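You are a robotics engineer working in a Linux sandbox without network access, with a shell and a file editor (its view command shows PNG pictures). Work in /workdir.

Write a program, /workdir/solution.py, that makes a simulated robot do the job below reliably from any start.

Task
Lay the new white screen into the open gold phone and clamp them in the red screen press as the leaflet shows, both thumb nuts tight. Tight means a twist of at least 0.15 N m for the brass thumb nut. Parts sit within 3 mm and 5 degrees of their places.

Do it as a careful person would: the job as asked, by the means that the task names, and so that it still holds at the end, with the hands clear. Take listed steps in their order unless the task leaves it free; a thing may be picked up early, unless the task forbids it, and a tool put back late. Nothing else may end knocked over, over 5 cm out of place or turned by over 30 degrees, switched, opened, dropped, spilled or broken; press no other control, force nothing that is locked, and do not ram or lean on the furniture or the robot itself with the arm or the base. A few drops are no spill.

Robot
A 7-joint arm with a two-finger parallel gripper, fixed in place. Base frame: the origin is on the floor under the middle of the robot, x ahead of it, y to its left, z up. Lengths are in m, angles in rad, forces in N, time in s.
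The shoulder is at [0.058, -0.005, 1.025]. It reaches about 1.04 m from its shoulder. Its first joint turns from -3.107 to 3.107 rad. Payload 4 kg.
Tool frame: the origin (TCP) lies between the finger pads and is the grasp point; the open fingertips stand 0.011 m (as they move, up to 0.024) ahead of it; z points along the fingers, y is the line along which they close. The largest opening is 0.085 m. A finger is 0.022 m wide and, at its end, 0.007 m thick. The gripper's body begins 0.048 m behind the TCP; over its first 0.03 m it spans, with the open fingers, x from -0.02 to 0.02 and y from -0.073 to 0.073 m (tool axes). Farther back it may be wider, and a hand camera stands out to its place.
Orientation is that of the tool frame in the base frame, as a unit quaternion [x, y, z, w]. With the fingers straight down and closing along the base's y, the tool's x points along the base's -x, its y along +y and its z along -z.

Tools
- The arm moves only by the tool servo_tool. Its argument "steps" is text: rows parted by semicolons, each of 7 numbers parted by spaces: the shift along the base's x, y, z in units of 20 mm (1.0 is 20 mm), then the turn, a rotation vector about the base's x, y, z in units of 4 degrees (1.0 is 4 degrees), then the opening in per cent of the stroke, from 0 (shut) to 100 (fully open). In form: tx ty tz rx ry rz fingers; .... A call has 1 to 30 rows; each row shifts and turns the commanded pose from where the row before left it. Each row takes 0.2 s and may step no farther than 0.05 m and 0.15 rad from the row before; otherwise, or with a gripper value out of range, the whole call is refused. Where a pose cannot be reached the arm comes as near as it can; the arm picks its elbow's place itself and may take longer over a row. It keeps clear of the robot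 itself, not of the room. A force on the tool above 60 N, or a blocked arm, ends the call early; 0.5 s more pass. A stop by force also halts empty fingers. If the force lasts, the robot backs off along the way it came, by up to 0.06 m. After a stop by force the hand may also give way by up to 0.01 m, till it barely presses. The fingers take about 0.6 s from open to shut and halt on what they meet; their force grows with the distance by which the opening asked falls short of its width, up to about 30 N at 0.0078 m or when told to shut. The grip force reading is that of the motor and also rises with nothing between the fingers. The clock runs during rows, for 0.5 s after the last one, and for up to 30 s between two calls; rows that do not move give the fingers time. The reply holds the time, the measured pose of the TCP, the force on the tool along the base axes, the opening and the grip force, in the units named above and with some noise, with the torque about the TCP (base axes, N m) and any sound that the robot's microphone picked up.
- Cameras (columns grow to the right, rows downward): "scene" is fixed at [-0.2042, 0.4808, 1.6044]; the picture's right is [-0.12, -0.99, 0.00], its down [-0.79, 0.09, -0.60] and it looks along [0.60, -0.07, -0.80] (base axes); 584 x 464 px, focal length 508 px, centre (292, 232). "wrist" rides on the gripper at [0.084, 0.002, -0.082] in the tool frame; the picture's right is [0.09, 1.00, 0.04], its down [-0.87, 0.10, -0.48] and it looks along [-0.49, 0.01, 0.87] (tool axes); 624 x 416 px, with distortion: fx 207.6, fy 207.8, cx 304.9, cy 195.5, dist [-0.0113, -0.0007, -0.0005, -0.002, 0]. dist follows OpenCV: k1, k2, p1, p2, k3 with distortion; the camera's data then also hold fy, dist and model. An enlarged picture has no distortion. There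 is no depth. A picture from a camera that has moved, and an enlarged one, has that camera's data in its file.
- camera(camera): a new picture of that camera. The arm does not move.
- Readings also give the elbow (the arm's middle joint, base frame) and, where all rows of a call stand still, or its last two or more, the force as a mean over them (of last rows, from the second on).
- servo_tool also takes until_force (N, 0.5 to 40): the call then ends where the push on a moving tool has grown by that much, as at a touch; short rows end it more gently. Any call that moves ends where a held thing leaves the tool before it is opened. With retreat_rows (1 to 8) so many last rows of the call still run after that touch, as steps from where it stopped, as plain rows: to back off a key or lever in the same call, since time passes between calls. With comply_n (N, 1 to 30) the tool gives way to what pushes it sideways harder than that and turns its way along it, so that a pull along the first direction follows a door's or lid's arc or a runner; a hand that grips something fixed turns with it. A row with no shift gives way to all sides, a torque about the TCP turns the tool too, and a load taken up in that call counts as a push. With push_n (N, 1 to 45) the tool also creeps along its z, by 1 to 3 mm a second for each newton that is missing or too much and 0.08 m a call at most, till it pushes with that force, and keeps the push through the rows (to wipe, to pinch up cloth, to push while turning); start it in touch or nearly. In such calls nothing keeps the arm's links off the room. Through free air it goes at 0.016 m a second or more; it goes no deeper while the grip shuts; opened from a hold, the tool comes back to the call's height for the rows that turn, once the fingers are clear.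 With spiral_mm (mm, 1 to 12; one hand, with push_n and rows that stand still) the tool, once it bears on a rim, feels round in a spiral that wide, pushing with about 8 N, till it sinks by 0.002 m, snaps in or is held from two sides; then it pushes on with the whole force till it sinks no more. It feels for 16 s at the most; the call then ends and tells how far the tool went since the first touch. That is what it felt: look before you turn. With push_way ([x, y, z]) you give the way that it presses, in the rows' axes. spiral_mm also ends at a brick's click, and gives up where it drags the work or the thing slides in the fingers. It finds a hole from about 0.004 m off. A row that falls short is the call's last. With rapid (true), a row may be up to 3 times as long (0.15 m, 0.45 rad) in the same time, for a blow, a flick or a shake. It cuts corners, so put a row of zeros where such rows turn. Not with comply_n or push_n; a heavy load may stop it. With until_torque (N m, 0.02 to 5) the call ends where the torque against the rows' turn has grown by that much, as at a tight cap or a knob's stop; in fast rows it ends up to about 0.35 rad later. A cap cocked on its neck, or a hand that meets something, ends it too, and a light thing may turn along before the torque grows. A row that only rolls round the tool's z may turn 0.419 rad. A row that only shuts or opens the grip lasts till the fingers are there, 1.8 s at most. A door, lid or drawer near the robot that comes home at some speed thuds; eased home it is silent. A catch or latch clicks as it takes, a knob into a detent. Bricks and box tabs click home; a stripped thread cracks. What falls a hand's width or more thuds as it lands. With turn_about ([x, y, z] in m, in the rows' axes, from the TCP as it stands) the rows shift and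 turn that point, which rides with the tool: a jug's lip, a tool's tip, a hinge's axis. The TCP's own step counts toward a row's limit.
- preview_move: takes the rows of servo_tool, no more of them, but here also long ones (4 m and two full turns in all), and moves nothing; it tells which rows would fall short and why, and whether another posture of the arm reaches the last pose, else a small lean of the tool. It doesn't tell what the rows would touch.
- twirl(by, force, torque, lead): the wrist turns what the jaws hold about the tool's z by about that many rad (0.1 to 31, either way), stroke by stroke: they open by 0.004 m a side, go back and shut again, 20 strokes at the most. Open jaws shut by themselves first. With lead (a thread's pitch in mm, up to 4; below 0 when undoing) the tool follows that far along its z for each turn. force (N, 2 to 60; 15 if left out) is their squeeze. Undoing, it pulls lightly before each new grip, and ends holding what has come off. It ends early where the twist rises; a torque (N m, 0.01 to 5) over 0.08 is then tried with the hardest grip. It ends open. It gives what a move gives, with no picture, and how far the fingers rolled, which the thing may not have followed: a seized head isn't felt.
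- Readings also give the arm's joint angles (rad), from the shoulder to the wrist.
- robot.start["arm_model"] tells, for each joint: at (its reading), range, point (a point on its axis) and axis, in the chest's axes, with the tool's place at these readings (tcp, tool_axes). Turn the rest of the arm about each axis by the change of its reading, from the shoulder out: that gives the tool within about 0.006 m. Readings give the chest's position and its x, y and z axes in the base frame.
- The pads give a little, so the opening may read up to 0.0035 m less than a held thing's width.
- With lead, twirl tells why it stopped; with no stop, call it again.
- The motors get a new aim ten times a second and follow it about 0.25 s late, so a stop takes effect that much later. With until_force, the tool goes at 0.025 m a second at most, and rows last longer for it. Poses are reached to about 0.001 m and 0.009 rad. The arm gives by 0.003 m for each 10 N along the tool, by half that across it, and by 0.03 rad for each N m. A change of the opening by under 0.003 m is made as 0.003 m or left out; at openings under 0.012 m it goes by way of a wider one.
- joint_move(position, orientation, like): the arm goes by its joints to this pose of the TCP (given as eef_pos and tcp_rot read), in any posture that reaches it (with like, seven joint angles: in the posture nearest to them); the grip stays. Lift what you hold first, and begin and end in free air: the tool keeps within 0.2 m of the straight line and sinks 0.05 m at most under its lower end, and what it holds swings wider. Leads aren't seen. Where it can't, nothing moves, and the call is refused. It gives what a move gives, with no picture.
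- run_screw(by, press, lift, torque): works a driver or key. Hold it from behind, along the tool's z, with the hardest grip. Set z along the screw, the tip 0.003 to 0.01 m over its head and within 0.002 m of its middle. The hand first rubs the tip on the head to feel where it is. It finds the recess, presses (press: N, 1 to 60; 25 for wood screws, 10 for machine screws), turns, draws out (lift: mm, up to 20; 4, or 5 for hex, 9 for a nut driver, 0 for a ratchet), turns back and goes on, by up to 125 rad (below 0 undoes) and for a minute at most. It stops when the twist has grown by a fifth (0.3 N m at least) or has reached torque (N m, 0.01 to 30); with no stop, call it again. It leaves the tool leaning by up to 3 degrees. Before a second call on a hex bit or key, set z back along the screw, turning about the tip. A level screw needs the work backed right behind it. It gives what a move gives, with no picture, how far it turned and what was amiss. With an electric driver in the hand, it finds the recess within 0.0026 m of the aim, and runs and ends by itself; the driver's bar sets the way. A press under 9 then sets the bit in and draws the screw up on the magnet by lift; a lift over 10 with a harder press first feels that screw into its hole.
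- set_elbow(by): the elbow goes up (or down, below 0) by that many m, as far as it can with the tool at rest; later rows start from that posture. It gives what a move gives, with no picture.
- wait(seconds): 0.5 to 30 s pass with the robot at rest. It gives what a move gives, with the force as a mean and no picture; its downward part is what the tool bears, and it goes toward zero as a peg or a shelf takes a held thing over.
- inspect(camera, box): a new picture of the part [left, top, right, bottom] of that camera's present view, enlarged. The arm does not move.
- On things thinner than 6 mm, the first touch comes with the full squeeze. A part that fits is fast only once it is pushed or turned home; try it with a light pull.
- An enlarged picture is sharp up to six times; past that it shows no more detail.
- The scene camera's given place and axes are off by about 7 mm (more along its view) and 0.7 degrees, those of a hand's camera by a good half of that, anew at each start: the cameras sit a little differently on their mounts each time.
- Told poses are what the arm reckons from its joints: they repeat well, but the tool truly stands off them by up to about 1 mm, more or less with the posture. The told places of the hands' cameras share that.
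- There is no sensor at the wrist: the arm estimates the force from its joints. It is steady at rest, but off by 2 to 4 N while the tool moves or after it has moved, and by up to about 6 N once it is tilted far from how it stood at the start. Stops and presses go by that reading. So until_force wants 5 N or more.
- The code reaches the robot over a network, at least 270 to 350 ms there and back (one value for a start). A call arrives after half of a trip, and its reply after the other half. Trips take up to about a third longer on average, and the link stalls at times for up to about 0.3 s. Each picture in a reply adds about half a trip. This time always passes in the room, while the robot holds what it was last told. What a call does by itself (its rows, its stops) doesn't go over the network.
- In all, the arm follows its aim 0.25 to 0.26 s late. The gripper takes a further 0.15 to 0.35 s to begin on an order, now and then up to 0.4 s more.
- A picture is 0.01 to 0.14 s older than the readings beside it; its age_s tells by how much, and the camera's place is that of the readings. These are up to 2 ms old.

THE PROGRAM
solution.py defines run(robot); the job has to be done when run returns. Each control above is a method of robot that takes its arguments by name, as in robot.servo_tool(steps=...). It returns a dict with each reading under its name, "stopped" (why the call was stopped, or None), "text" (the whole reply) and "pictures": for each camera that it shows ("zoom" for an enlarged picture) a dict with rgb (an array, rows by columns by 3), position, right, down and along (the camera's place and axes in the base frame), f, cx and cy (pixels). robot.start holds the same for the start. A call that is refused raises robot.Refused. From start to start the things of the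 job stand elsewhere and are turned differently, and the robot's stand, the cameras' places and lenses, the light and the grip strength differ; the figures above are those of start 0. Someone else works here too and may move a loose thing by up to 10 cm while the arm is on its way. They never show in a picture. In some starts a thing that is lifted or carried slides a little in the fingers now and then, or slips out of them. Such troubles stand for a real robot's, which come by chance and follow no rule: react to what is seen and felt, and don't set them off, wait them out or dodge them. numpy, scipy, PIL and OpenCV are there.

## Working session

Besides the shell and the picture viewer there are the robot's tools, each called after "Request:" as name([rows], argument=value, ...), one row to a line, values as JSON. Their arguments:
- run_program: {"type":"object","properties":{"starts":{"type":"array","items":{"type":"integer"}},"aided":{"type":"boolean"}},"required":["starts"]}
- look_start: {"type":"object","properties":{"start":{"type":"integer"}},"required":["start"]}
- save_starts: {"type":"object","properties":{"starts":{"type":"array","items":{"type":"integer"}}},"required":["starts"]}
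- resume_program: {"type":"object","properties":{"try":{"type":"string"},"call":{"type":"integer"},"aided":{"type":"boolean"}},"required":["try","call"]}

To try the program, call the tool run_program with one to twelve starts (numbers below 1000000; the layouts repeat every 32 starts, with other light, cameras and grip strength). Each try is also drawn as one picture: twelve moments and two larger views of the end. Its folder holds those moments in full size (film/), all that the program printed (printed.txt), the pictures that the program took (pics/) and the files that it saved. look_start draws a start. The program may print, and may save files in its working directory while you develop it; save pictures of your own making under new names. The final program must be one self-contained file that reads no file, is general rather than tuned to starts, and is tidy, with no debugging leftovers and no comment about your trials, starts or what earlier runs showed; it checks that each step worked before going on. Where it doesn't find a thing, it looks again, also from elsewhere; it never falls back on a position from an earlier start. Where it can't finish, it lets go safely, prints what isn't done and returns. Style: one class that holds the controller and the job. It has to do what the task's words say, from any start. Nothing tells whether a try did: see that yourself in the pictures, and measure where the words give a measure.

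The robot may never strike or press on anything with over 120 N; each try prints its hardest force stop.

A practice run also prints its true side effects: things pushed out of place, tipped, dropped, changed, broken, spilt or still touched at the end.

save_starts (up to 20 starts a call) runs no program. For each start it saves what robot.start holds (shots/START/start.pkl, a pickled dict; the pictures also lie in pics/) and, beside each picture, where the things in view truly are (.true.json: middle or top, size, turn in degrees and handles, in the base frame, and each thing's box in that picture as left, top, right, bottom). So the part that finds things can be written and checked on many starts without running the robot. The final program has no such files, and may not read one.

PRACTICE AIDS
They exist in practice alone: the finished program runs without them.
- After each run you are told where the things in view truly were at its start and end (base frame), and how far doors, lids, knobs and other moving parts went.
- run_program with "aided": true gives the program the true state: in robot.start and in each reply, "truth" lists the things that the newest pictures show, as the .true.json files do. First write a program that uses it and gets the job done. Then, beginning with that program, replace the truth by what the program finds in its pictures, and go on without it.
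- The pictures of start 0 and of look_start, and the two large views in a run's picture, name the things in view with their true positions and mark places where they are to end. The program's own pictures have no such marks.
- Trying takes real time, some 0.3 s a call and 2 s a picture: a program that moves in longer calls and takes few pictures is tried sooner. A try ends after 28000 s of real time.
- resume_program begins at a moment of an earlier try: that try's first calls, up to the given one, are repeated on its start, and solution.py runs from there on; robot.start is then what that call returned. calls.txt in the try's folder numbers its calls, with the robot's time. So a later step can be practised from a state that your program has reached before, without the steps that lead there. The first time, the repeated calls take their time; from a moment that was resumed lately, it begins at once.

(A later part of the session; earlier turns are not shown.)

```bash
cd /workdir && sed -n 1,520p solution.py
```

```text
"""Lays the new screen into the open phone and clamps both in the screen press.

The hand camera is calibrated on the press. Every part is then found by its outline, measured again in
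the fingers, laid in its place by touch and looked at once more before the next one is fetched.

Poses are 4 x 4 matrices. A part's frame has its origin in the middle of its top face, x along its
length and z up. The press's frame lies on its base, x to the right and y toward the leaflet.
"""
import re
from collections import defaultdict
from contextlib import suppress
from itertools import product
from types import SimpleNamespace

import cv2
import numpy as np
from scipy import fft, ndimage
from scipy.optimize import least_squares
from scipy.spatial import ConvexHull
from scipy.spatial.transform import Rotation

MM = 0.001
DEG = np.pi / 180
UP = np.array([0.0, 0.0, 1.0])
FINGERS_DOWN = np.diag([1.0, -1.0, -1.0, 1.0])


# ---------------------------------------------------------------------------------------- geometry

def pose(x=0.0, y=0.0, z=0.0, yaw=0.0, lean=(0.0, 0.0, 0.0)):
    """The pose at a place, turned about z by yaw and then by the rotation vector lean."""
    out = np.eye(4)
    out[:3, :3] = cv2.Rodrigues(np.array(lean, float))[0] @ cv2.Rodrigues(UP * yaw)[0]
    out[:3, 3] = x, y, z
    return out


def inverse(frame):
    return np.linalg.inv(frame)


def carried(frame, points):
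    """Points given in a frame, in the axes in which that frame is given."""
    return np.asarray(points, float) @ frame[:3, :3].T + frame[:3, 3]


def as_step(frame):
    """A pose as six numbers: its shift and its rotation vector."""
    return np.r_[frame[:3, 3], Rotation.from_matrix(frame[:3, :3]).as_rotvec()]


def from_step(step):
    return pose(*step[:3], lean=step[3:6])


def yaw_of(frame):
    return np.arctan2(frame[1, 0], frame[0, 0])


def tilt_of(frame):
    return np.arccos(np.clip(frame[2, 2], -1, 1))


def upright(frame):
    """The same pose without its lean."""
    return pose(*frame[:3, 3], yaw_of(frame))


def lean_of(axis):
    """The rotation vector that takes the vertical to this axis by the shortest way."""
    about = np.cross(UP, axis)
    return about / max(np.linalg.norm(about), 1e-9) * np.arccos(np.clip(axis[2], -1, 1))


def wrapped(angle, period=2 * np.pi):
    return (angle + period / 2) % period - period / 2


def apart(a, b):
    """The level distance between two poses."""
    return np.linalg.norm(a[:2, 3] - b[:2, 3])


def close_to(a, b, distance, angle=np.pi):
    step = as_step(inverse(a) @ b)
    return np.linalg.norm(step[:3]) <= distance and np.linalg.norm(step[3:]) <= angle


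def circle(radius):
    """Shifts that lead round a level circle and back to its middle."""
    return [pose(radius * np.cos(turn), radius * np.sin(turn)) for turn in np.arange(14) * 36 * DEG] + [pose()]


def corners(low, high):
    return np.array([[x, y, z] for x in (low[0], high[0]) for y in (low[1], high[1]) for z in (low[2], high[2])])


# ------------------------------------------------------------------------------- shapes of the parts

# How the colour inside an edge differs from that outside it; ANY takes every change of colour.
ANY, LIGHT, DARK = (0, 0, 0), (0.58, 0.58, 0.58), (-0.58, -0.58, -0.58)
RED, GREEN, BLUE, YELLOW = (0.8, -0.6, 0), (-0.6, 0.8, 0), (-0.6, 0, 0.8), (0.3, 0.6, -0.7)
STEEL, LIT_BLUE, SHADED_BLUE = (-0.2, 0.7, 0.7), (0.15, 0.45, 0.88), (-0.65, -0.2, 0.73)
# The angles from which an edge shows, from straight above it toward the side that its wall faces.
ALWAYS, FACING, AVERTED = (-90, 90), (0, 90), (-90, 0)


def edge(start, end, z, colour, shows=ALWAYS, spacing=2.0):
    """Points along a level edge that has the inside on its left: place, outward normal, colour, shows."""
    start, end = np.array(start, float), np.array(end, float)
    length = np.linalg.norm(end - start)
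    count = max(1, round(length / spacing))
    along = (end - start) / length
    return np.array([[*(start + (end - start) * (i + 0.5) / count), z, along[1], -along[0], 0, *colour, *shows]
                     for i in range(count)])


def rails(length, width, z, colour, shows=ALWAYS, x=0.0):
    """The long sides of a rectangle."""
    a, b = length / 2, width / 2
    return np.vstack([edge((x - a, -b), (x + a, -b), z, colour, shows, 3.0),
                      edge((x + a, b), (x - a, b), z, colour, shows, 3.0)])


def ends(length, width, z, colour, shows=ALWAYS, x=0.0):
    """The short sides of a rectangle."""
    a, b = length / 2, width / 2
    return np.vstack([edge((x + a, -b), (x + a, b), z, colour, shows, 1.5),
                      edge((x - a, b), (x - a, -b), z, colour, shows, 1.5)])


def oblong(length, width, corner, z, colour, shows=ALWAYS, x=0.0, gap=0.0):
    """The straight stretches of a rectangle with rounded corners, and with a gap in its long sides."""
    points = np.vstack([rails(length - 2 * corner, width, z, colour, shows, x),
                        ends(length, width - 2 * corner, z, colour, shows, x)])
    return points[abs(points[:, 0]) >= gap / 2]


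def ring(across, z, colour, shows=ALWAYS, x=0.0, sides=24):
    """A regular polygon, given its width across the flats."""
    turns = (np.arange(sides + 1) + 0.5) * 2 * np.pi / sides
    points = np.c_[np.cos(turns), np.sin(turns)] * across / 2 / np.cos(np.pi / sides) + (x, 0)
    return np.vstack([edge(a, b, z, colour, shows, 3.0) for a, b in zip(points, points[1:])])


def hollow(points):
    """The same edge as the rim of a hole or a pocket."""
    return points * (1, 1, 1, -1, -1, -1, 1, 1, 1, 1, 1)


def shape(name, size, depth, symmetry, colour, outline, detail=()):
    """A part in mm. The outline finds it, the detail helps to place it, and it is gripped down to depth."""
    return dict(name=name, size=size, depth=depth, symmetry=symmetry * DEG, colour=colour,
                outline=np.vstack(outline), edges=np.vstack([*outline, *detail]))


STUD_X, STUD_TOP, STUD_RADIUS = 86.3, 64.0, 4.0
SHAPES = dict(
    press=shape('screen press', (200, 94.6, 14), 0, 180, 'red',
                [oblong(200, 94.6, 3, -0.3, RED, AVERTED), oblong(200, 94.6, 3, -9.5, RED, FACING)],
                [oblong(144.55, 69.8, 4, 3.8, STEEL, gap=100),
                 hollow(oblong(138, 63.5, 4, 2.3, STEEL, FACING, gap=100)),
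                 hollow(oblong(140.3, 65.4, 4, 3.7, STEEL, AVERTED, gap=100)),
                 ring(6.3, STUD_TOP, LIGHT, x=-STUD_X), ring(6.3, STUD_TOP, LIGHT, x=STUD_X)]),
    mould=shape('silicone mould', (136.8, 62.2, 10.2), 10.3, 180, 'green',
                [rails(38, 62.2, 0, GREEN, x=-44), rails(38, 62.2, 0, GREEN, x=44), rails(40, 62.2, -4, GREEN),
                 ends(129, 54, 0, GREEN, (-90, -43)), ends(136.7, 54, -4, GREEN, (-43, 0)),
                 ends(136.7, 54, -6, GREEN, FACING)]),
    phone=shape('gold phone', (124.4, 57.2, 7.4), 6.0, 360, 'framed',
                [rails(108, 57.2, -0.3, ANY), oblong(64.7, 41.7, 2, -0.8, DARK, x=-10.4),
                 oblong(29.2, 45.9, 4, -0.8, DARK, x=40.85), oblong(10.3, 42, 3, -0.8, DARK, x=-51.25)]),
    screen=shape('new screen', (120.8, 53.6, 2.7), 5.0, 180, 'framed',
                 [oblong(120.8, 53.6, 7, 0, LIGHT), oblong(100.6, 49.2, 1, 0, DARK)]),
    pad=shape('foam pad', (124.5, 57.1, 8.3), 7.4, 180, 'blue',
              [oblong(124.5, 57.1, 7, -0.4, BLUE, (-90, 3)), oblong(124.5, 57.1, 7, -8.3, SHADED_BLUE, (3, 90))],
              [oblong(124.5, 57.1, 7, 0, LIT_BLUE, (3, 90))]),
    plate=shape('pressure plate', (128.7, 59, 6.3), 6.5, 180, 'silver', [oblong(128.7, 59, 6, -0.6, ANY)]),
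    bar=shape('cross bar', (199.6, 25.2, 8.4), 6.9, 180, 'yellow',
              [oblong(199.6, 25.2, 2, 0, YELLOW), ring(9.7, 0, DARK, x=-STUD_X), ring(9.7, 0, DARK, x=STUD_X)]),
    washer=shape('washer', (23.1, 23.1, 5.2), 5.2, 15, 'white',
                 [ring(23.1, 0, ANY, (-90, 12), sides=36), ring(23.1, -5.2, ANY, (12, 90), sides=36),
                  ring(9.5, 0, ANY)], [ring(23.1, 0, ANY, (12, 90))]),
    nut=shape('thumb nut', (28.4, 28.4, 14.7), 7.5, 30, 'brass',
              [ring(28.4, 0, ANY, sides=12), ring(28.4, -9.8, ANY, (12, 90), sides=12), ring(9, 0, ANY)]),
    upturned_nut=shape('thumb nut', (28.4, 28.4, 9.8), 7.5, 30, 'brass',
                       [ring(28.4, 0, ANY, (-55, 90), sides=12), ring(28.4, -9.8, ANY, (12, 90), sides=12),
                        ring(9, 4.9, ANY)], [ring(16.6, 4.9, ANY, (8, 90))]),
    cap=shape('bottle cap', (37.3, 37.3, 16), 0, 15, 'blue',
              [ring(37.3, 0, BLUE, AVERTED), ring(37.3, -16, BLUE, FACING)]),
)


def scaled(key, scale, squashed=1.0):
    """The part of this shape in metres, for a kit of the given scale and squashed to this share of its width."""
    kind = key.split('_')[-1]
    part = SimpleNamespace(kind=kind, upturned=key != kind, round=kind in ('washer', 'nut', 'cap'), **SHAPES[key])
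    unit = np.r_[np.array([1, squashed, 1]) * scale * MM, np.ones(8)]
    part.size, part.depth = part.size * unit[:3], part.depth * scale * MM
    part.outline, part.edges = part.outline * unit, part.edges * unit
    return part


def guises(kind, scale):
    """The shapes in which a part of this kind may be found."""
    return [scaled(key, scale) for key in SHAPES if key.endswith(kind)]


def bounds(size, margin=0.0):
    """The corners of a part of this size."""
    return corners(-size * (0.5, 0.5, 1) - margin, size * (0.5, 0.5, 0) + margin)


def gap_to(frame, size, points):
    """How far the points lie outside a box, which is given like a part. Below zero they lie inside."""
    beyond = abs(carried(inverse(frame), points) + UP * size[2] / 2) - np.asarray(size) / 2
    return np.linalg.norm(np.maximum(beyond, 0), axis=-1) + np.minimum(beyond.max(axis=-1), 0)


def gap_to_hull(body, points):
    """How far at least the points lie outside the convex body with these corners."""
    walls = ConvexHull(body).equations
    return (points @ walls[:, :3].T + walls[:, 3]).max(axis=-1)


def alike(part, frame):
    """The poses in which the part lies just as it does in this one."""
    return [frame @ pose(yaw=turn) for turn in np.arange(0, 2 * np.pi - 1e-6, part.symmetry)]


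def deviation(part, frame, wanted):
    """How far and by what angle a part is from a wanted pose."""
    angle = min(np.linalg.norm(as_step(inverse(wanted) @ twin)[3:]) for twin in alike(part, frame))
    return np.linalg.norm((frame - wanted)[:3, 3]), tilt_of(inverse(wanted) @ frame) if part.round else angle


# ------------------------------------------------------------------------------- shape of the gripper

WIDEST = 0.0858


def fingertip(opening):
    """How far the fingertips stand ahead of the TCP at this opening."""
    return np.sqrt(0.0565 ** 2 - (opening / 2 - 0.006) ** 2) - 0.0321


def fingers(opening, margin=0.0):
    """The fingers and their linkage as convex bodies in the tool's frame."""
    tip, inner = fingertip(opening) + margin, opening / 2 - margin
    outer, side = opening / 2 + 0.007 + margin, 0.011 + margin
    pad = corners((-side, inner, tip - 0.007), (side, outer, tip))
    finger = corners((-side, inner, tip - 0.036), (side, outer + 0.006, tip - 0.006))
    knuckle = corners((-side - 0.003, inner, tip - 0.05), (side + 0.003, outer + 0.008, tip - 0.034))
    knuckle[[2, 6], 1] += 0.018
    linkage = corners((-side - 0.009, 0, -0.085), (side + 0.009, outer + 0.026, tip - 0.05))
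    linkage[[2, 6], 1], linkage[[1, 5], 1] = 0.073, inner
    return [piece * (1, way, 1) for piece in (pad, finger, knuckle, linkage) for way in (-1, 1)]


def wrist(lens):
    """The gripper's body, the camera with its bracket and the wrist's lug as bodies in the tool's frame."""
    return [corners((-0.042, -0.04, -0.2), (0.037, 0.04, -0.085)),
            corners((-0.045, -0.02, -0.04), (0.01, 0.02, 0.002)) + lens,
            corners((0.03, -0.046, -0.172), (0.067, 0.046, -0.147))]


def rough_grasps(part, frame):
    """Tool poses that take a part from straight above and anywhere along its length."""
    tools, width, depth = [], part.size[1], min(part.size[2] - 0.5 * MM, 5 * MM)
    for share in (0,) if part.round else np.linspace(-0.45, 0.45, 9):
        for yaw in range(0, 360, 45 if part.round else 180):
            at = frame @ pose(share * part.size[0], 0, -depth, yaw * DEG)
            lower_side = at[2, 3] - abs(at[2, 1]) * width / 2
            tools.append(pose(*at[:2, 3], lower_side + fingertip(width), yaw_of(at)) @ FINGERS_DOWN)
    return tools


def filled(body, count=5):
    """A grid of points through a body that is given by its eight corners."""
    blend = np.linspace((1, 0), (0, 1), count)
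    return np.einsum('ai,bj,ck,ijkn->abcn', blend, blend, blend, body.reshape(2, 2, 2, 3)).reshape(-1, 3)


# ------------------------------------------------------------------------------------------ vision

FLAT = (0.01, 0.01, 1e-6, 1e-6, 1e-6, 0.05)  # the freedom of a thing that can only slide on the bench


def camera_pose(picture):
    axes = np.stack([picture['right'], picture['down'], picture['along']], axis=1)
    return pose(*picture['position'], lean=Rotation.from_matrix(axes).as_rotvec())


def view_of(picture, correction):
    """A picture with its camera. The mask 'free' is cleared where something is known to be in the way."""
    rgb = np.asarray(picture['rgb'], np.float32)
    return SimpleNamespace(rgb=rgb, pose=camera_pose(picture) @ correction, f=picture['f'],
                           centre=np.array([picture['cx'] - 0.5, picture['cy']]),
                           free=np.ones(rgb.shape[:2], np.uint8))


def project(view, points):
    local = (points - view.pose[:3, 3]) @ view.pose[:3, :3]
    return local[..., :2] / np.maximum(local[..., 2:], 5 * MM) * view.f + view.centre


def sample(image, pixels):
    pixels = np.clip(pixels, -9, 9999).astype(np.float32)
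    rows = pixels.reshape(len(pixels), -1, 2)
    return cv2.remap(image, rows, None, cv2.INTER_LINEAR).reshape(pixels.shape[:-1] + image.shape[2:])


def in_sight(view, pixels):
    inside = ((pixels > 2) & (pixels < np.array(view.free.shape[::-1]) - 3)).all(axis=-1)
    return inside & (sample(view.free, pixels) > 0)


def hide(view, points):
    """Marks what lies behind the convex body with these corners as not seen."""
    points = filled(points, 9)
    ahead = points[carried(inverse(view.pose), points)[:, 2] > 5 * MM]
    if len(ahead):
        cv2.fillConvexPoly(view.free, cv2.convexHull(np.clip(project(view, ahead), -30000, 30000).astype(np.int32)), 0)


def showing(view, edges, frame):
    """Those of a part's edge points that the part itself does not hide."""
    to_eye = carried(inverse(frame), view.pose[:3, 3]) - edges[:, :3]
    angle = np.arctan2((to_eye * edges[:, 3:6]).sum(axis=1), abs(to_eye[:, 2])) / DEG
    return edges[(angle >= edges[:, 9]) & (angle <= edges[:, 10])]


def search(view, part, middle, reach, turns, cell, count=8):
    """The best places for the part's outline in the level plane through middle, as (score, pose).

    The picture is redrawn on that plane, and the directions of its edges are matched with the outline
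    in each of the given turns. reach is how far from middle the part may lie, along middle's x and y.
    """
    half = np.ceil((np.array(reach) + 0.6 * np.hypot(*part.size[:2]) + 8 * MM) / cell).astype(int)
    xs, ys = np.meshgrid(np.arange(-half[0], half[0] + 1) * cell, np.arange(-half[1], half[1] + 1) * cell)
    pixels = project(view, carried(middle, np.dstack([xs, ys, 0 * xs])))
    eye = carried(inverse(middle), view.pose[:3, 3])
    smooth = cv2.GaussianBlur(view.rgb, (0, 0), max(0.4, 0.5 * cell * view.f / np.linalg.norm(eye)))
    plane = cv2.GaussianBlur(np.log(sample(smooth, pixels) + 15), (0, 0), 0.8)
    slope = (cv2.Sobel(plane, cv2.CV_32F, 1, 0) + 1j * cv2.Sobel(plane, cv2.CV_32F, 0, 1)) / 8
    field = (slope ** 2).sum(axis=2) / ((abs(slope) ** 2).sum(axis=2) + 0.03 ** 2)
    field *= ndimage.binary_erosion(in_sight(view, pixels), iterations=2)
    padded = [fft.next_fast_len(n) for n in field.shape]
    spectrum = fft.fft2(field, padded)
    best, which = np.full(field.shape, -1.0), np.zeros(field.shape, int)
    for index, turn in enumerate(turns):
        points = showing(view, part.outline, middle @ turn)
        pair = [carried(turn, points[:, :3] + shift * np.cross(UP, points[:, 3:6])) for shift in (0, 0.1 * MM)]
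        at, beside = [eye + (end - eye) * eye[2] / (eye[2] - end[:, 2:]) for end in pair]
        normal = (beside - at)[:, 1] - 1j * (beside - at)[:, 0]
        stencil = np.zeros(padded, np.complex64)
        cells = np.round(at[:, 1::-1] / cell).astype(int) % padded
        np.add.at(stencil, tuple(cells.T), (normal / abs(normal)) ** 2 / len(points))
        score = fft.ifft2(spectrum * fft.fft2(stencil).conj()).real[:field.shape[0], :field.shape[1]]
        which[score > best] = index
        best = np.maximum(best, score)
    best[(abs(xs) > reach[0]) | (abs(ys) > reach[1])] = -1
    found = []
    for _ in range(count):
        peak = np.unravel_index(best.argmax(), best.shape)
        if best[peak] < 0.3:
            break
        found.append((best[peak], middle @ pose(xs[peak], ys[peak]) @ turns[which[peak]]))
        best[np.hypot(xs - xs[peak], ys - ys[peak]) < 4 * cell] = -1
    return found


def match_edges(view, edges, frame, reach):
    """Looks across each edge point of a part, as far as reach, for the edge in the picture."""
    edges = showing(view, edges, frame)
    at = project(view, carried(frame, edges[:, :3]))
    seen = in_sight(view, at)
    if seen.sum() < 6:
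        return None
    edges, at = edges[seen], at[seen]
    points = carried(frame, edges[:, :3])
    along = project(view, points + 0.1 * MM * np.cross(UP, edges[:, 3:6]) @ frame[:3, :3].T) - at
    along /= np.linalg.norm(along, axis=1, keepdims=True)
    normal = along[:, ::-1] * (-1, 1)
    per_metre = view.f / carried(inverse(view.pose), points)[:, 2]
    span = np.clip(reach * per_metre, 2.0, 60.0)
    steps = np.arange(-np.ceil(span.max()) - 3, np.ceil(span.max()) + 3.1, 0.5)
    line = at[:, None] + steps[:, None] * normal[:, None]
    profile = sum(sample(view.rgb, line + side * along[:, None]) for side in (-2, -1, 0, 1, 2)) / 5
    fall = -2 * ndimage.gaussian_filter1d(profile, 1.6, axis=1, order=1, mode='nearest')
    colour = edges[:, None, 6:9]
    strength = np.where(colour.any(axis=2), (fall * colour).sum(axis=2), np.linalg.norm(fall, axis=2))
    inside = np.roll(profile, 5, axis=1)
    own = (inside * colour).sum(axis=2) >= np.minimum(colour.sum(axis=2), 0.2) * np.linalg.norm(inside, axis=2)
    peaks = (strength == ndimage.maximum_filter1d(strength, 5, axis=1)) & own & in_sight(view, line)
    merit = np.sqrt(np.maximum(strength, 0)) * peaks * np.maximum(1 - (steps / span[:, None] / 1.3) ** 2, 0)
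    rows, pick = np.arange(len(at)), np.clip(merit.argmax(axis=1), 1, len(steps) - 2)
    before, peak, after = (strength[rows, pick + i] for i in (-1, 0, 1))
    offset = steps[pick] + np.clip(0.25 * (after - before) / np.maximum(2 * peak - before - after, 1e-6), -0.5, 0.5)
    weight = np.clip((peak - 1.0) / 3.0, 0, 1) * (merit[rows, pick] > 0)
    return SimpleNamespace(view=view, points=edges[:, :3], pixels=at + offset[:, None] * normal, normal=normal,
                           weight=weight, span=span, slack=np.maximum(0.8, 0.25 * MM * per_metre),
                           share=seen.mean())


def misfit(match, frame):
    """How many pixels each matched edge lies from where the pose puts it."""
    return ((project(match.view, carried(frame, match.points)) - match.pixels) * match.normal).sum(axis=1)


def fit(views, edges, guess, freedom, reach=2.5 * MM):
    """The pose near the guess at which the edges lie on those in the views, and the share that does.

    freedom tells how far each of the pose's six numbers may be from the guess.
    """
    step = np.zeros(6)
    for shrink in (1.0, 0.7, 0.45, 0.3, 0.2):
        matches = [match_edges(view, edges, guess @ from_step(step), reach * shrink) for view in views]
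        matches = [match for match in matches if match]
        if not matches:
            return guess, 0.0

        def errors(at, matches=matches):
            frame = guess @ from_step(at)
            return np.concatenate([misfit(match, frame) for match in matches])

        weight = np.concatenate([match.weight for match in matches])
        span = np.concatenate([match.span for match in matches])
        error = errors(step)
        slopes = np.stack([(errors(step + nudge) - error) / 1e-5 for nudge in np.eye(6) * 1e-5], axis=1)
        for _ in range(4):
            weighted = slopes.T * weight / (1 + (error / (0.3 * span)) ** 2) / span ** 2
            stiffness = 1 / np.square(freedom)
            step = step - np.linalg.solve(weighted @ slopes + np.diag(stiffness), weighted @ error + stiffness * step)
            error = errors(step)
    good = (abs(error) < np.concatenate([match.slack for match in matches])) & (weight > 0.2)
    return guess @ from_step(step), good.mean() * min(1.0, 2 * max(match.share for match in matches))


def looks_like(view, part, frame):
    """Whether the face in this pose has the part's colours."""
    length, width = part.size[:2] / MM
    if part.round:
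        rim = inner = ring(0.7 * width, 0, ANY)
    elif part.kind == 'screen':
        rim = ends(0.89 * length, 0.7 * width, 0, ANY)
        inner = rim * np.where(np.arange(11) == 0, np.resize((0.1, 0.45, 0.8), (len(rim), 1)), 1)
    else:
        shares = 0.85 if part.kind == 'phone' else 0.96, 0.8 if part.kind == 'press' else 0.5
        rim, inner = (rails(0.7 * length, share * width, 0, ANY) for share in shares)
    pixels = project(view, carried(frame, np.stack([rim, inner])[..., :3] * MM))
    seen = in_sight(view, pixels).all(axis=0)
    if seen.mean() < 0.3:
        return False
    rim, inner = sample(view.rgb, pixels)[:, seen] + 1
    red, green, blue = inner.T
    even = inner.sum(axis=1) > 0.7 * rim.sum(axis=1)
    pale = (inner.min(axis=1) > 0.6 * inner.max(axis=1)) & (green > 1.4 * np.percentile(view.rgb[::6, ::6, 1], 5))
    tests = dict(red=red > 1.6 * np.maximum(green, blue), green=(green > 1.25 * red) & (green > 1.05 * blue),
                 blue=(blue > 1.35 * red) & (blue > 1.05 * green), yellow=(red > 1.5 * blue) & (green > 1.3 * blue),
                 brass=(np.minimum(red, green) > 1.2 * blue) | (green > 0.85 * view.rgb[..., 1].max()),
                 framed=~even, silver=even & pale, white=pale)
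    return tests[part.colour].mean() > (0.4 if part.kind == 'screen' else 0.6)


def attitudes(part, askew=False):
    """Sets of ways in which a part may lie: as it was laid out, or askew as after a fall."""
    step = 15 * DEG if part.round else (0.008 if askew else 0.004) / part.size[0]
    level = [pose(yaw=yaw) for yaw in np.arange(0, part.symmetry, step)]
    if part.round:
        tilts = (25, 42, 60, 75, 90) if askew else (25, 42) if part.kind == 'nut' else ()
        return [level] + [[pose(yaw=yaw * DEG) @ pose(lean=(tilt * DEG, 0, 0)) for yaw in range(0, 360, 15)]
                          for tilt in tilts]
    leans = [(roll * DEG, pitch * DEG, 0) for roll in range(-48, 49, 16) for pitch in range(-42, 43, 14)]
    return [[turn @ pose(lean=lean) for turn in level] for lean in leans] if askew else [level]


def sighting(views, part, guess, reach=2.5 * MM):
    """The part fitted to the views: its pose, and the share of its edges that bear the pose out."""
    give = 0.012 / part.size[0]
    starts = [guess @ pose(yaw=yaw * DEG) for yaw in ((0, 10, 20) if part.kind == 'nut' else (0,))]
    fits = [fit(views, part.edges, start, (0.03, 0.03, 0.03, give, give, 2 * give), reach) for start in starts]
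    frame, share = max(fits, key=lambda result: result[1])
    return SimpleNamespace(part=part, pose=frame, share=share * looks_like(views[-1], part, frame))


def slant(view, frame):
    """The angle between the normal of a part's top and its line of sight."""
    eye = carried(inverse(frame), view.pose[:3, 3])
    return np.arccos(eye[2] / np.linalg.norm(eye))


def spot(view, part, middle, reach, turn_sets, count):
    """Sightings of the part near middle, best first."""
    cell = (0.9 if part.round else 1.6 if len(turn_sets) < 10 else 2.5) * MM
    rough = [frame for turns in turn_sets for _, frame in search(view, part, middle, reach, turns, cell, count)]
    found = [sighting([view], part, frame, 2 * cell) for frame in rough if looks_like(view, part, frame)]
    clear = [each for each in found if each.share > 0.6 and slant(view, each.pose) < 72 * DEG]
    return sorted(clear, key=lambda each: -each.share)


def blocks_in(view, plane):
    """The pink blocks on which the parts are laid out, as boxes with their tops in the level plane."""
    red, green, blue = cv2.split(cv2.GaussianBlur(view.rgb, (0, 0), 1))
    pink = (red > 1.25 * green) & (red < 2 * green) & (blue > 0.87 * green) & (green > np.percentile(green, 15))
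    mask = cv2.morphologyEx(pink * view.free, cv2.MORPH_OPEN, np.ones((7, 7)))
    eye, blocks = inverse(plane) @ view.pose, []
    for contour in cv2.findContours(mask, cv2.RETR_LIST, cv2.CHAIN_APPROX_SIMPLE)[0]:
        rays = np.c_[(contour[:, 0] - view.centre) / view.f, np.ones(len(contour))] @ eye[:3, :3].T
        middle, size, turn = cv2.minAreaRect((eye[:2, 3] - rays[:, :2] * eye[2, 3] / rays[:, 2:]).astype(np.float32))
        if 0.008 < min(size) < 0.045:
            blocks.append((plane @ pose(*middle, yaw=turn * DEG), (*size, 0.02)))
    return blocks
# ----------------------------------------------------------------------------------------- the job

# The parts in the leaflet's order, each with the x and z of its place on the press in mm.
PLAN = [('mould', 0, 10.8), ('phone', 0, 14.1), ('screen', 0, 15.3), ('pad', 0, 23.8), ('plate', 0, 30.1),
        ('bar', 0, 38.5), ('washer', -STUD_X, 43.8), ('washer', STUD_X, 43.8),
        ('nut', -STUD_X, 66.8), ('nut', STUD_X, 66.8)]
NUT_SEAT = 58.6  # mm, the z of a nut that is down on its washer
PITCH = 1.25  # mm
```

```bash
cd /workdir && sed -n 505,1000p solution.py
```

```text
    mask = cv2.morphologyEx(pink * view.free, cv2.MORPH_OPEN, np.ones((7, 7)))
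    eye, blocks = inverse(plane) @ view.pose, []
    for contour in cv2.findContours(mask, cv2.RETR_LIST, cv2.CHAIN_APPROX_SIMPLE)[0]:
        rays = np.c_[(contour[:, 0] - view.centre) / view.f, np.ones(len(contour))] @ eye[:3, :3].T
        middle, size, turn = cv2.minAreaRect((eye[:2, 3] - rays[:, :2] * eye[2, 3] / rays[:, 2:]).astype(np.float32))
        if 0.008 < min(size) < 0.045:
            blocks.append((plane @ pose(*middle, yaw=turn * DEG), (*size, 0.02)))
    return blocks
# ----------------------------------------------------------------------------------------- the job

# The parts in the leaflet's order, each with the x and z of its place on the press in mm.
PLAN = [('mould', 0, 10.8), ('phone', 0, 14.1), ('screen', 0, 15.3), ('pad', 0, 23.8), ('plate', 0, 30.1),
        ('bar', 0, 38.5), ('washer', -STUD_X, 43.8), ('washer', STUD_X, 43.8),
        ('nut', -STUD_X, 66.8), ('nut', STUD_X, 66.8)]
NUT_SEAT = 58.6  # mm, the z of a nut that is down on its washer
PITCH = 1.25  # mm
TWIST, LEAST_TWIST = 0.3, 0.2  # N m
SQUEEZE = dict(mould=0.003, screen=0.006, pad=0.0125)
WORKING_HEIGHT, FREE_HEIGHT = 0.78, 1.12
BOTTLE_HEIGHT, BOTTLE_RADIUS = 0.175, 0.034
# Boxes that the hand keeps out of, given like parts in the frame of the bench under the press.
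BENCH = pose(), (3, 3, 0.1)
MAT = pose(0, -0.0275, 0.005), (0.77, 0.158, 0.1)
LEAFLET = pose(-0.035, 0.131, 0.132, lean=(63 * DEG, 0, 0)), (0.44, 0.31, 0.1)
CLUTTER = pose(0, 0.42, 0.19), (3, 0.4, 0.2)
PLAY = 0.007  # by how much the open fingers are wider than the part
TOUCH, EMPTY_GRIP, LIGHT_GRIP, FIRM_GRIP = 6.0, 1.2, 15.0, 40.0  # N
TRIES = 12


class Job:
    """Drives the robot through the job. A step that fails raises RuntimeError with the reason."""

    def __init__(self, robot):
        self.robot = robot
        self.reading = robot.start
        self.aim, self.opening = self.tool, WIDEST
        self.lens = robot.start['pictures']['wrist']
        self.mount = inverse(self.tool) @ camera_pose(self.lens)
        self.correction = np.eye(4)
        model = robot.start['arm_model']
        joints = np.array([*model['point'][1::2], model['tcp']])
        self.shoulder = joints[0] + robot.start['chest position']
        self.upper_arm, self.forearm, self.hand_length = np.linalg.norm(np.diff(joints, axis=0), axis=1)
        self.press = self.bench = self.level = None
        self.bottles, self.blocks, self.scale = [], [], 0.95
        self.loose, self.laid, self.held = [], [], None
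        self.homes, self.expected, self.unreached = {}, {}, []
        self.not_there, self.attempts = defaultdict(list), defaultdict(list)
        self.calibrated = self.press_moved = self.stack_in_doubt = self.tight = False

    # -------------------------------------------------------------------------------------- moving

    @property
    def tool(self):
        return pose(*self.reading['eef_pos'], lean=Rotation.from_quat(self.reading['tcp_rot']).as_rotvec())

    def follow(self, poses, **options):
        """Runs through the poses, a row for each. Tells whether nothing stopped the arm."""
        for first in range(0, len(poses), 30):
            rows = []
            for goal in poses[first:first + 30]:
                shift, turn = (goal - self.aim)[:3, 3], as_step(goal @ inverse(self.aim))[3:]
                row = *shift / 0.02, *turn / (4 * DEG), 100 * min(1, self.opening / WIDEST)
                rows.append(' '.join(f'{number:.4f}' for number in row))
                self.aim = goal
            self.note(self.robot.servo_tool(steps='; '.join(rows), **options))
            if self.reading['stopped']:
                return False
            if not close_to(self.tool, goal, 0.012, 5 * DEG):
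                self.unreached.append(poses[-1])
                raise RuntimeError('the arm does not reach there')
        return True

    def note(self, reading):
        """Takes in a reply. The tool scatters round the commanded pose, so that is reckoned as a running mean."""
        self.reading = reading
        astray = reading['stopped'] or not close_to(self.tool, self.aim, 2 * MM, 0.02)
        self.aim = self.tool if astray else self.aim @ from_step(0.3 * as_step(inverse(self.aim) @ self.tool))
        if self.held and reading['grip_force'] < EMPTY_GRIP:
            kind, self.held = self.held.part.kind, None
            if apart(self.expected[kind], self.tool) > 0.03:
                self.forget(kind)
            raise RuntimeError('it slipped from the fingers')

    def bearing(self, tool, roll=0.0):
        """A tool pose as place, yaw and lean. The yaw is counted so that the wrist's roll is near roll."""
        lean = lean_of(-tool[:3, 2])
        yaw = yaw_of(pose(lean=-lean) @ tool)
        near = self.azimuth(tool) + roll
        return np.r_[tool[:3, 3], near + wrapped(yaw - near), lean]

    def azimuth(self, frame):
        return np.arctan2(*(frame[:3, 3] - self.shoulder)[1::-1])

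    def way(self, stops, pace):
        """Poses from here through the stops. Wide turns take the wrist through the middle of its range."""
        marks = [self.bearing(self.aim, self.reading['joint angles'][6])]
        for stop in stops:
            change = self.bearing(stop) - marks[-1]
            if abs(wrapped(change[3])) < 25 * DEG:
                change[3] = wrapped(change[3])
            count = max(np.linalg.norm(change[:3]) / pace, (abs(change[3]) + np.linalg.norm(change[4:])) / 0.14)
            marks.extend(marks[-1] + np.linspace(0, change, int(count) + 2)[1:])
        return [pose(*mark[:4], mark[4:]) @ FINGERS_DOWN for mark in marks[1:]]

    def move(self, *stops, pace=0.015):
        """Goes through free air and lets the arm settle."""
        if not self.follow(self.way(stops, pace) + [stops[-1]] * 4):
            raise RuntimeError(f"the arm was stopped: {self.reading['stopped']}")

    def feel(self, goal):
        """Goes slowly toward the pose. Tells whether the hand met something that stopped it twice in one place."""
        line, stop = (goal - self.aim)[:3, 3], None
        for force in TOUCH + np.array([0, 0, 2, 4]):
            if self.follow(self.way([goal], 2 * MM), until_force=float(force)):
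                return False
            self.aim = pose(*line * ((self.tool - goal)[:3, 3] @ line) / (line @ line)) @ goal
            if stop is not None and close_to(self.tool, stop, 1.2 * MM):
                break
            stop = self.tool
        return True

    def rise(self, height):
        self.move(self.within_reach(pose(z=height) @ self.aim), pace=0.01)

    def straighten_arm(self):
        """Brings the arm back to its plain posture, with the elbow up, which leaves the wrist its whole range."""
        joints, azimuth = self.reading['joint angles'], self.azimuth(self.tool)
        if not self.held and (np.cos(joints[0] - azimuth) < 0 or joints[5] < 0):
            self.rise(FREE_HEIGHT - self.aim[2, 3])
            goal = pose(*self.shoulder[:2], yaw=azimuth) @ pose(0.4, 0, FREE_HEIGHT) @ FINGERS_DOWN
            plain = [float(azimuth), 0.3, 0, 1.3, 0, 1.5, 0]
            self.note(self.robot.joint_move(position=goal[:3, 3].tolist(), like=plain,
                                            orientation=Rotation.from_matrix(goal[:3, :3]).as_quat().tolist()))
        arm = self.arm_for(self.tool)
        across = np.eye(3) - np.outer(arm, arm) / (arm @ arm)
        elbow = across @ (self.reading['elbow'] - self.shoulder)
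        highest = np.linalg.norm(elbow) * np.linalg.norm(across @ UP)
        if highest - elbow[2] > max(0.01, 0.15 * highest):
            self.note(self.robot.set_elbow(by=float(0.97 * highest - elbow[2])))

    def arm_for(self, tool):
        """The vector from the shoulder to the wrist for this pose."""
        return tool[:3, 3] - self.hand_length * tool[:3, 2] - self.shoulder

    def wrist_bend(self, tool):
        """The angle between the hand and the forearm for this pose, with the elbow up."""
        arm = self.arm_for(tool)
        span = np.linalg.norm(arm)
        dip = np.arccos(min(1, (span ** 2 + self.forearm ** 2 - self.upper_arm ** 2) / (2 * span * self.forearm)))
        forearm = pose(yaw=np.arctan2(arm[1], arm[0])) @ pose(lean=(0, dip - np.arcsin(arm[2] / span), 0))
        return np.arccos(np.clip(forearm[:3, 0] @ tool[:3, 2], -1, 1))

    def overreach(self, tool):
        """By how much the arm is too short for this pose, as a vector."""
        arm = self.arm_for(tool)
        return arm * max(0.0, 1 - (self.upper_arm + self.forearm - 0.014) / np.linalg.norm(arm))

    def within_reach(self, tool):
        return pose(*-self.overreach(tool)) @ tool

    def studs(self):
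        """The poses of the studs' tips."""
        return [self.on_press(side * STUD_X, STUD_TOP) for side in (-1, 1)]

    def on_press(self, x, z):
        return self.press @ pose(x * self.scale * MM, 0, z * self.scale * MM)

    def on_stud(self, item):
        middle = item.pose[2, 3] - item.part.size[2] / 2
        return any(gap_to(item.pose, item.part.size, (*stud[:2, 3], min(middle, stud[2, 3]))) < 0
                   for stud in self.studs())

    def in_hand(self):
        return SimpleNamespace(part=self.held.part, pose=self.tool @ self.held.pose)

    def obstacles(self):
        """All that the hand must not hit, as boxes with a margin."""
        boxes = [(self.bench @ frame, size) for frame, size in (BENCH, MAT, LEAFLET, CLUTTER)] + self.blocks
        boxes += [(self.press, scaled('press', self.scale).size)]
        boxes += [(stud, (0.01, 0.01, 0.06)) for stud in self.studs()]
        boxes += [(item.pose, item.part.size) for item in self.loose + self.laid]
        bottles = [(top @ pose(z=-0.03), (0, 0, BOTTLE_HEIGHT), BOTTLE_RADIUS + 0.01) for top in self.bottles]
        return [(frame, size, 0) for frame, size in boxes] + bottles

    def stud_gaps(self, tools, opening):
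        """How near the fingers come to a stud in each of these poses."""
        shafts = np.array([stud[:3, 3] - UP * down for stud in self.studs() for down in (0.002, 0.015, 0.03, 0.045)])
        local = np.stack([carried(inverse(tool), shafts) for tool in tools])
        return np.min([gap_to_hull(body, local) for body in fingers(opening)], axis=(0, 2)) - STUD_RADIUS * MM

    def gaps(self, tools, opening, obstacles=None):
        """How near the hand and what it holds come to each obstacle (rows) in each of these poses (columns)."""
        points = [filled(body, 4) for body in fingers(opening) + wrist(self.mount[:3, 3])]
        if self.held:
            points.append(carried(self.held.pose, filled(bounds(self.held.part.size), 11)[::11]))
        points, obstacles = np.vstack(points), self.obstacles() if obstacles is None else obstacles
        swept = np.stack([carried(tool, points) for tool in tools])
        rows = [gap_to(frame, size, swept).min(axis=1) - margin for frame, size, margin in obstacles]
        return np.array([*rows, self.stud_gaps(tools, opening)])

    def strain(self, tool):
        """A cost for poses that stretch the arm, wind up the wrist, lean the hand or have proved out of reach."""
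        bearing = self.bearing(tool)
        roll, lean = abs(bearing[3] - self.azimuth(tool)), np.linalg.norm(bearing[4:])
        short = np.linalg.norm(self.overreach(pose(z=0.03) @ tool))
        short += 0.01 * sum(close_to(tool, old, 0.1, 30 * DEG) for old in self.unreached)
        excess = roll - 140 * DEG, lean - 40 * DEG, abs(self.wrist_bend(tool) - 67 * DEG) - 41 * DEG
        return short / (2 * MM) + 0.2 * roll + 2 * lean + np.maximum(excess, 0) @ (40, 20, 30)

    @property
    def tried(self):
        """The tool poses that have been tried on the present part since it was last taken up."""
        return self.attempts[len(self.laid)]

    def times_tried(self, tool):
        return sum(apart(tool, old) < 0.012 and abs(tool[:3, 1] @ old[:3, 1]) > 0.8 for old in self.tried)

    def hindrance(self, tools, opening):
        """A cost for each pose: its strain, its lack of room, and that it has been tried in vain."""
        lack = np.maximum(0, 3 * MM - self.gaps(tools, opening)).sum(axis=0) / MM
        return lack + [self.strain(tool) + 10 * self.times_tried(tool) for tool in tools]

    def stand_off(self, tool, least):
        """The pose that lies behind this one by so much, or by more if the hand is not clear there."""
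        tools = [tool @ pose(z=-back) for back in least + np.arange(0, 0.06, 0.01)]
        return tools[np.minimum(self.gaps(tools, self.opening).min(axis=0), 3 * MM).argmax()]

    def route(self, stops):
        """Poses through the stops, each lifted until it is clear of everything. A part is carried low."""
        poses = [self.aim, *self.way(stops, 0.01 if self.held else 0.015)]
        if self.held:
            poses = [pose(z=min(self.aim[2, 3], stops[-1][2, 3]) - each[2, 3]) @ each for each in poses]
        indices = tight = np.arange(len(poses))
        lifts = np.zeros(len(poses))

        def lifted(chosen):
            return [self.within_reach(pose(z=lifts[index]) @ poses[index]) for index in chosen]

        while len(tight) and lifts.max() < 0.25:
            gaps = self.gaps(lifted(tight), self.opening)
            # Parts that someone has moved may lie anywhere on the bench, which is the first obstacle.
            lack = np.maximum(0.009 - gaps.min(axis=0), 0.029 - gaps[0])
            tight, lack = tight[lack > 0], lack[lack > 0]
            lifts[tight] += np.maximum(lack, 4 * MM)
        lifts = (lifts - 0.015 * np.maximum(abs(indices - indices[:, None]) - 1, 0)).max(axis=1)
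        return [*lifted([*indices[:-1:2], -1]), stops[-1]]

    def travel(self, goal):
        """Goes to the pose, straight or by a lane in front of the studs, whichever is shorter and lower."""
        def cost(route):
            places = np.array([stop[:3, 3] for stop in (self.aim, *route)])
            legs = np.linalg.norm(np.diff(places, axis=0) * (1, 1, 4), axis=1)
            return legs @ (1 + 30 * bool(self.held) * ((places[1:, 2] + places[:-1, 2]) / 2 - places[:, 2].min()))

        def in_lane(tool, lane, x=None):
            local = inverse(self.press) @ tool
            local[:2, 3] = local[0, 3] if x is None else x, lane
            return self.press @ local

        self.straighten_arm()
        side, ways = np.sign((inverse(self.press) @ self.aim)[0, 3]), [[goal]]
        for lane in (-0.03, -0.055, -0.075):
            firsts = [in_lane(self.aim, lane)]
            if self.held and not self.held.part.round:
                firsts += [in_lane(goal, lane, side * x) for x in (0.14, 0.19)]
            ways += [[first, in_lane(goal, lane), goal] for first in firsts]
        self.move(*min(map(self.route, ways if apart(self.aim, goal) > 0.04 else ways[:1]), key=cost), pace=0.03)

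    # -------------------------------------------------------------------------------------- seeing

    def look(self, points, level):
        """An enlarged picture of these points. What hides things at the given level is masked."""
        camera = SimpleNamespace(pose=self.tool @ self.mount @ self.correction, f=self.lens['f'],
                                 centre=np.array([self.lens['cx'], self.lens['cy']]))
        pixels, size = project(camera, points), np.array(self.lens['rgb'].shape[1::-1])
        low = np.clip(pixels.min(axis=0), 0, size - 40)
        box = [int(side) for side in (*low, *np.clip(pixels.max(axis=0), low + 40, size))]
        view = view_of(self.robot.inspect(camera='wrist', box=box)['pictures']['zoom'], self.correction)
        for body in fingers(self.reading['width'], 1 * MM):
            hide(view, carried(self.tool, body))
        for item in self.laid + ([self.in_hand()] if self.held else []):
            if item.pose[2, 3] > level + 5 * MM:
                hide(view, carried(item.pose, bounds(item.part.size, 1 * MM)))
        return view

    def look_at(self, part, frame, margin):
        view = self.look(carried(frame, bounds(part.size + (2 * margin, 2 * margin, 0))), frame[2, 3])
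        for stud in self.studs():
            if stud[2, 3] > frame[2, 3]:
                hide(view, carried(stud, bounds(np.array([0.009, 0.009, (stud - frame)[2, 3]]))))
        return view

    def over_press(self, x, y, height, turn):
        return self.within_reach(self.press @ pose(x, y, height, turn * DEG) @ FINGERS_DOWN)

    def find_press(self):
        """The rough pose of the press, seen by the scene camera or else from the hand."""
        turns = [pose(yaw=yaw * DEG) for yaw in range(0, 180, 4)]
        for azimuth in (None, 0.0, 0.8, -0.8):
            if azimuth is not None:
                self.move(pose(yaw=azimuth) @ pose(0.42, 0, self.shoulder[2] + 0.1, 2.0) @ FINGERS_DOWN, pace=0.03)
            for camera in ('scene', 'wrist'):
                view = view_of(self.robot.camera(camera=camera)['pictures'][camera], np.eye(4))
                found = [(score, frame) for part in (scaled('press', scale) for scale in (0.88, 0.95, 1.02))
                         for score, frame in search(view, part, pose(0.45, 0, WORKING_HEIGHT), (0.45, 0.75), turns,
                                                    4 * MM, 30) if score > 0.6 and looks_like(view, part, frame)]
                if found:
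                    frame = max(found, key=lambda each: each[0])[1]
                    return frame @ pose(yaw=np.pi * (frame[:2, 1] @ frame[:2, 3] < 0))
        raise RuntimeError('the press is nowhere to be seen')

    def match_press(self, doubt):
        """The press's edges in a new picture, where it may lie that far from its believed place."""
        part = scaled('press', self.scale)
        tips = [carried(stud, bounds(np.full(3, 0.015))) for stud in self.studs()]
        base = carried(self.press, bounds(part.size + (2 * doubt, 2 * doubt, 0)))
        view = self.look(np.vstack([base, *tips]), self.press[2, 3])
        turns = [pose(yaw=yaw) for yaw in np.arange(-4 * doubt, 4 * doubt, 0.02)]
        rough = [frame for z in np.arange(-doubt, doubt, 0.004)
                 for _, frame in search(view, part, self.press @ pose(z=z), (doubt, doubt), turns, 1.3 * MM, 1)]
        near = [fit([view], part.outline, frame, [0.01] * 6)[0] for frame in [self.press, *rough]]
        frame, share = max((fit([view], part.edges, frame, [0.01] * 6, 1.3 * MM) for frame in near),
                           key=lambda result: result[1])
        if share < 0.5:
            raise RuntimeError('it is not where it seemed to be')
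        match = match_edges(view, part.edges, frame, 0.8 * MM)
        match.points, match.told = match.points / self.scale, view.pose @ inverse(self.correction)
        return match

    def adjust(self, matches):
        """Finds the hand camera's true place, the press's pose and the kit's scale from the matched edges."""
        guess = np.r_[as_step(self.correction), self.scale, self.press[:3, 3], yaw_of(self.press)]
        usual, give = np.r_[[0] * 6, 0.95], np.r_[[0.005] * 6, 0.05]

        def errors(numbers):
            correction, press = from_step(numbers[:6]), pose(*numbers[7:])
            press[:3, :3] *= numbers[6]
            for match in matches:
                match.view.pose = match.told @ correction
                match.error = misfit(match, press) * match.weight
            edges = np.concatenate([match.error for match in matches])
            felt = 0 if self.level is None else (numbers[9] - self.level) / 1e-5
            return np.r_[edges / (1 + (edges / 0.5) ** 2) ** 0.25, (numbers[:7] - usual) / give, felt]

        numbers = least_squares(errors, guess, x_scale=0.01, max_nfev=60).x
        self.correction, self.scale = from_step(numbers[:6]), numbers[6]
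        self.set_press(pose(*numbers[7:]))

    def set_press(self, frame):
        """Notes where the press stands, with all that lies on it. Its first place also marks out the bench."""
        for item in self.laid:
            item.pose = frame @ inverse(self.press) @ item.pose
        self.press = frame
        if not self.calibrated:
            self.bench = frame @ pose(z=-0.014 * self.scale - 0.005)

    def touch_press(self):
        """The height of the press's base, felt with the fingertips."""
        self.opening = 0.05
        self.move(self.over_press(0, 0, fingertip(self.opening) + 0.025, 0))
        for depth in (0.05, 0.01):
            if not self.feel(pose(z=-depth) @ self.aim):
                raise RuntimeError('the press could not be felt')
            level = self.tool[2, 3] - fingertip(self.reading['width'])
            self.rise(0.004)
        self.opening = WIDEST
        return level

    def measure_press(self):
        """Looks at the press from all sides and touches it, which also calibrates the hand camera."""
        self.set_press(self.find_press())
        matches = []
        for x, y, height, turn in ((0, -0.04, 0.2, 90), (0.03, -0.03, 0.11, 180), (0, -0.04, 0.11, 90),
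                                   (-0.03, -0.03, 0.11, 0), (0, 0, 0.05, 0), (0, 0, 0.05, 180)):
            if height < 0.1 and self.level is None:
                self.level = self.touch_press()
                self.adjust(matches)
            self.opening = WIDEST
            self.travel(self.over_press(x, y, height, turn))
            matches.append(self.match_press((0.05, 0.025, 0.012)[min(len(matches), 2)]))
            self.adjust(matches)
        if min(np.mean(abs(match.error) < 3 * match.slack) for match in matches) < 0.75:
            raise RuntimeError('the pictures of it do not agree')
        self.find_bottle()
        self.calibrated = True

    def sight_press(self, aside, height, doubt):
        """Looks for the press from above, where the stack hides least of it. Tells whether it was found."""
        part, self.opening = scaled('press', self.scale), WIDEST
        x, y, _ = (inverse(self.bench) @ self.press)[:3, 3]
        self.travel(self.camera_over(x + aside, y, height))
        view = self.look(carried(self.press, bounds(part.size + (2 * doubt, 2 * doubt, 0))), np.inf)
        turns = [pose(yaw=yaw) for yaw in np.arange(-8 * doubt, 8 * doubt, 0.02)]
        rough = search(view, part, self.press, (doubt, doubt), turns, 1.6 * MM, 20)
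        fits = [fit([view], part.outline, frame, FLAT) for _, frame in rough if looks_like(view, part, frame)]
        frame, share = max(fits, key=lambda result: result[1], default=(None, 0))
        if share > 0.6:
            self.set_press(frame)
        return share > 0.6

    def find_press_again(self):
        if not any(self.sight_press(x, 0.34, 0.12) and self.sight_press(0, 0.2, 0.012) for x in (0, 0.08, -0.08)):
            raise RuntimeError('it is nowhere to be seen')
        self.press_moved = False

    def check_press(self, place):
        """Makes sure that the press still stands under the place, and follows it if it has crept."""
        part = scaled('press', self.scale)
        view = self.look_at(part, self.press, 0.008)
        ends_and_rails = [part.outline[part.outline[:, axis] != 0] for axis in (3, 4)]
        for reach in (1 * MM, 5 * MM):
            frame, _ = fit([view], part.outline, self.press, FLAT, reach)
            share = min(fit([view], sides, frame, [MM] * 6, MM)[1] for sides in ends_and_rails)
            if share > 0.25:
                if apart(frame @ inverse(self.press) @ place, place) > 1.5 * MM:
                    self.set_press(frame)
                return
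        if share < 0.1:
            self.press_moved = True
            raise RuntimeError('the press has been moved')

    def camera_over(self, x, y, height, lean=0.0):
        """The tool pose that holds the hand camera over this point of the bench, looking down."""
        camera = self.bench @ pose(x, y, height, lean=(lean, 0, 0)) @ FINGERS_DOWN
        return self.within_reach(camera @ inverse(self.mount))

    def find_bottle(self):
        """Looks for a bottle beside the leaflet, where it may stand in the hand's way."""
        self.travel(self.camera_over(0.33, 0, 0.42, 20 * DEG))
        part, middle = scaled('cap', 1.0), self.bench @ pose(0.35, 0.16, BOTTLE_HEIGHT)
        found = spot(self.look_at(part, middle, 0.15), part, middle, (0.15, 0.15), attitudes(part), 6)
        self.bottles = [pose(*each.pose[:2, 3], middle[2, 3]) for each in found[:1]]

    def lookouts(self, effort):
        """Tool poses, each with the middle and the reach of a patch of the bench. The last effort looks aslant."""
        side = np.copysign(1, (inverse(self.bench) @ self.tool)[0, 3])
        if effort == 0:
            places = side * np.linspace(0.28, -0.28, 3)
            return [(self.camera_over(x, -0.06, 0.32), (x, -0.015), (0.2, 0.15)) for x in places]
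        if effort == 1:
            places = side * np.linspace(0.36, -0.36, 4)
            return [(self.camera_over(x, -0.06, 0.32), (x, 0.02), (0.17, 0.2)) for x in places]
        return [(self.over_press(x, -0.17, 0.09, turn), (x, -0.04), (0.13, 0.13))
                for turn, way in ((0, side), (180, -side)) for x in way * np.linspace(0.32, -0.32, 5)]

    def credit(self, item):
        """How far a sighting is to be trusted, given the places where such a part was sought in vain."""
        return item.share - 0.15 * sum(apart(item.pose, place) < 0.02 for place in self.not_there[item.part.kind])

    def survey(self, lost, effort):
        """Looks along the bench and notes where the wanted parts lie. With effort the lost kind is sought askew."""
        wanted = [kind for kind, *_ in PLAN[len(self.laid):]]
        found, blocks, self.opening = list(self.loose) if effort else [], [], WIDEST
        for tool, place, reach in self.lookouts(effort):
            with suppress(RuntimeError):
                self.travel(tool)
            middle = self.bench @ pose(*place)
            view = self.look(carried(middle, bounds(2 * np.r_[reach, 0], 0.04 if effort else 0.02)), np.inf)
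            hide(view, carried(self.bench @ LEAFLET[0], bounds(np.array(LEAFLET[1]))))
            blocks += blocks_in(view, self.bench @ pose(z=0.012))
            for kind, foot in product([lost], (0.008, 0.03, 0.05, 0.07)) if effort else product(set(wanted), [0.008]):
                for part in guises(kind, self.scale):
                    plane = middle @ pose(z=foot + part.size[2])
                    found += spot(view, part, plane, reach, attitudes(part, effort > 0), 6 if effort else 20)
        self.loose, self.blocks = [], self.blocks if effort else blocks
        for item in sorted(found, key=self.credit, reverse=True):
            missing = wanted.count(item.part.kind) - sum(other.part.kind == item.part.kind for other in self.loose)
            if missing and self.plausible(item):
                self.loose.append(item)
                self.homes.setdefault(len(self.laid) + wanted.index(item.part.kind), upright(item.pose))

    def plausible(self, item):
        """Whether a sighting is clear, lies in the work area and is not a part that is known already."""
        known = any(other.part.kind == item.part.kind and apart(other.pose, item.pose) < 0.7 * item.part.size[1]
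                    for other in self.loose + self.laid)
        _, back, height = (inverse(self.bench) @ item.pose)[:3, 3]
        highest = 0.11 if apart(item.pose, self.press) < 0.12 else 0.06
        return item.share > 0.7 and not known and -0.003 < height < highest and (item.part.round or back < 0.11)

    def forget(self, kind):
        self.expected.pop(kind, None)
        self.loose = [item for item in self.loose if item.part.kind != kind]

    def last_known(self, kind):
        """Where a part of this kind should be or was seen last. If that is not clear, the bench is searched."""
        if kind in self.expected:
            return SimpleNamespace(part=scaled(kind, self.scale), pose=self.expected[kind])
        for effort, least in enumerate((0, 0.85, 0.8)):
            if not any(item.part.kind == kind and self.credit(item) > least for item in self.loose):
                self.survey(kind, effort)
        for index, item in enumerate(self.loose):
            if item.part.kind == kind:
                return self.loose.pop(index)
        raise RuntimeError('it is nowhere to be seen')
```

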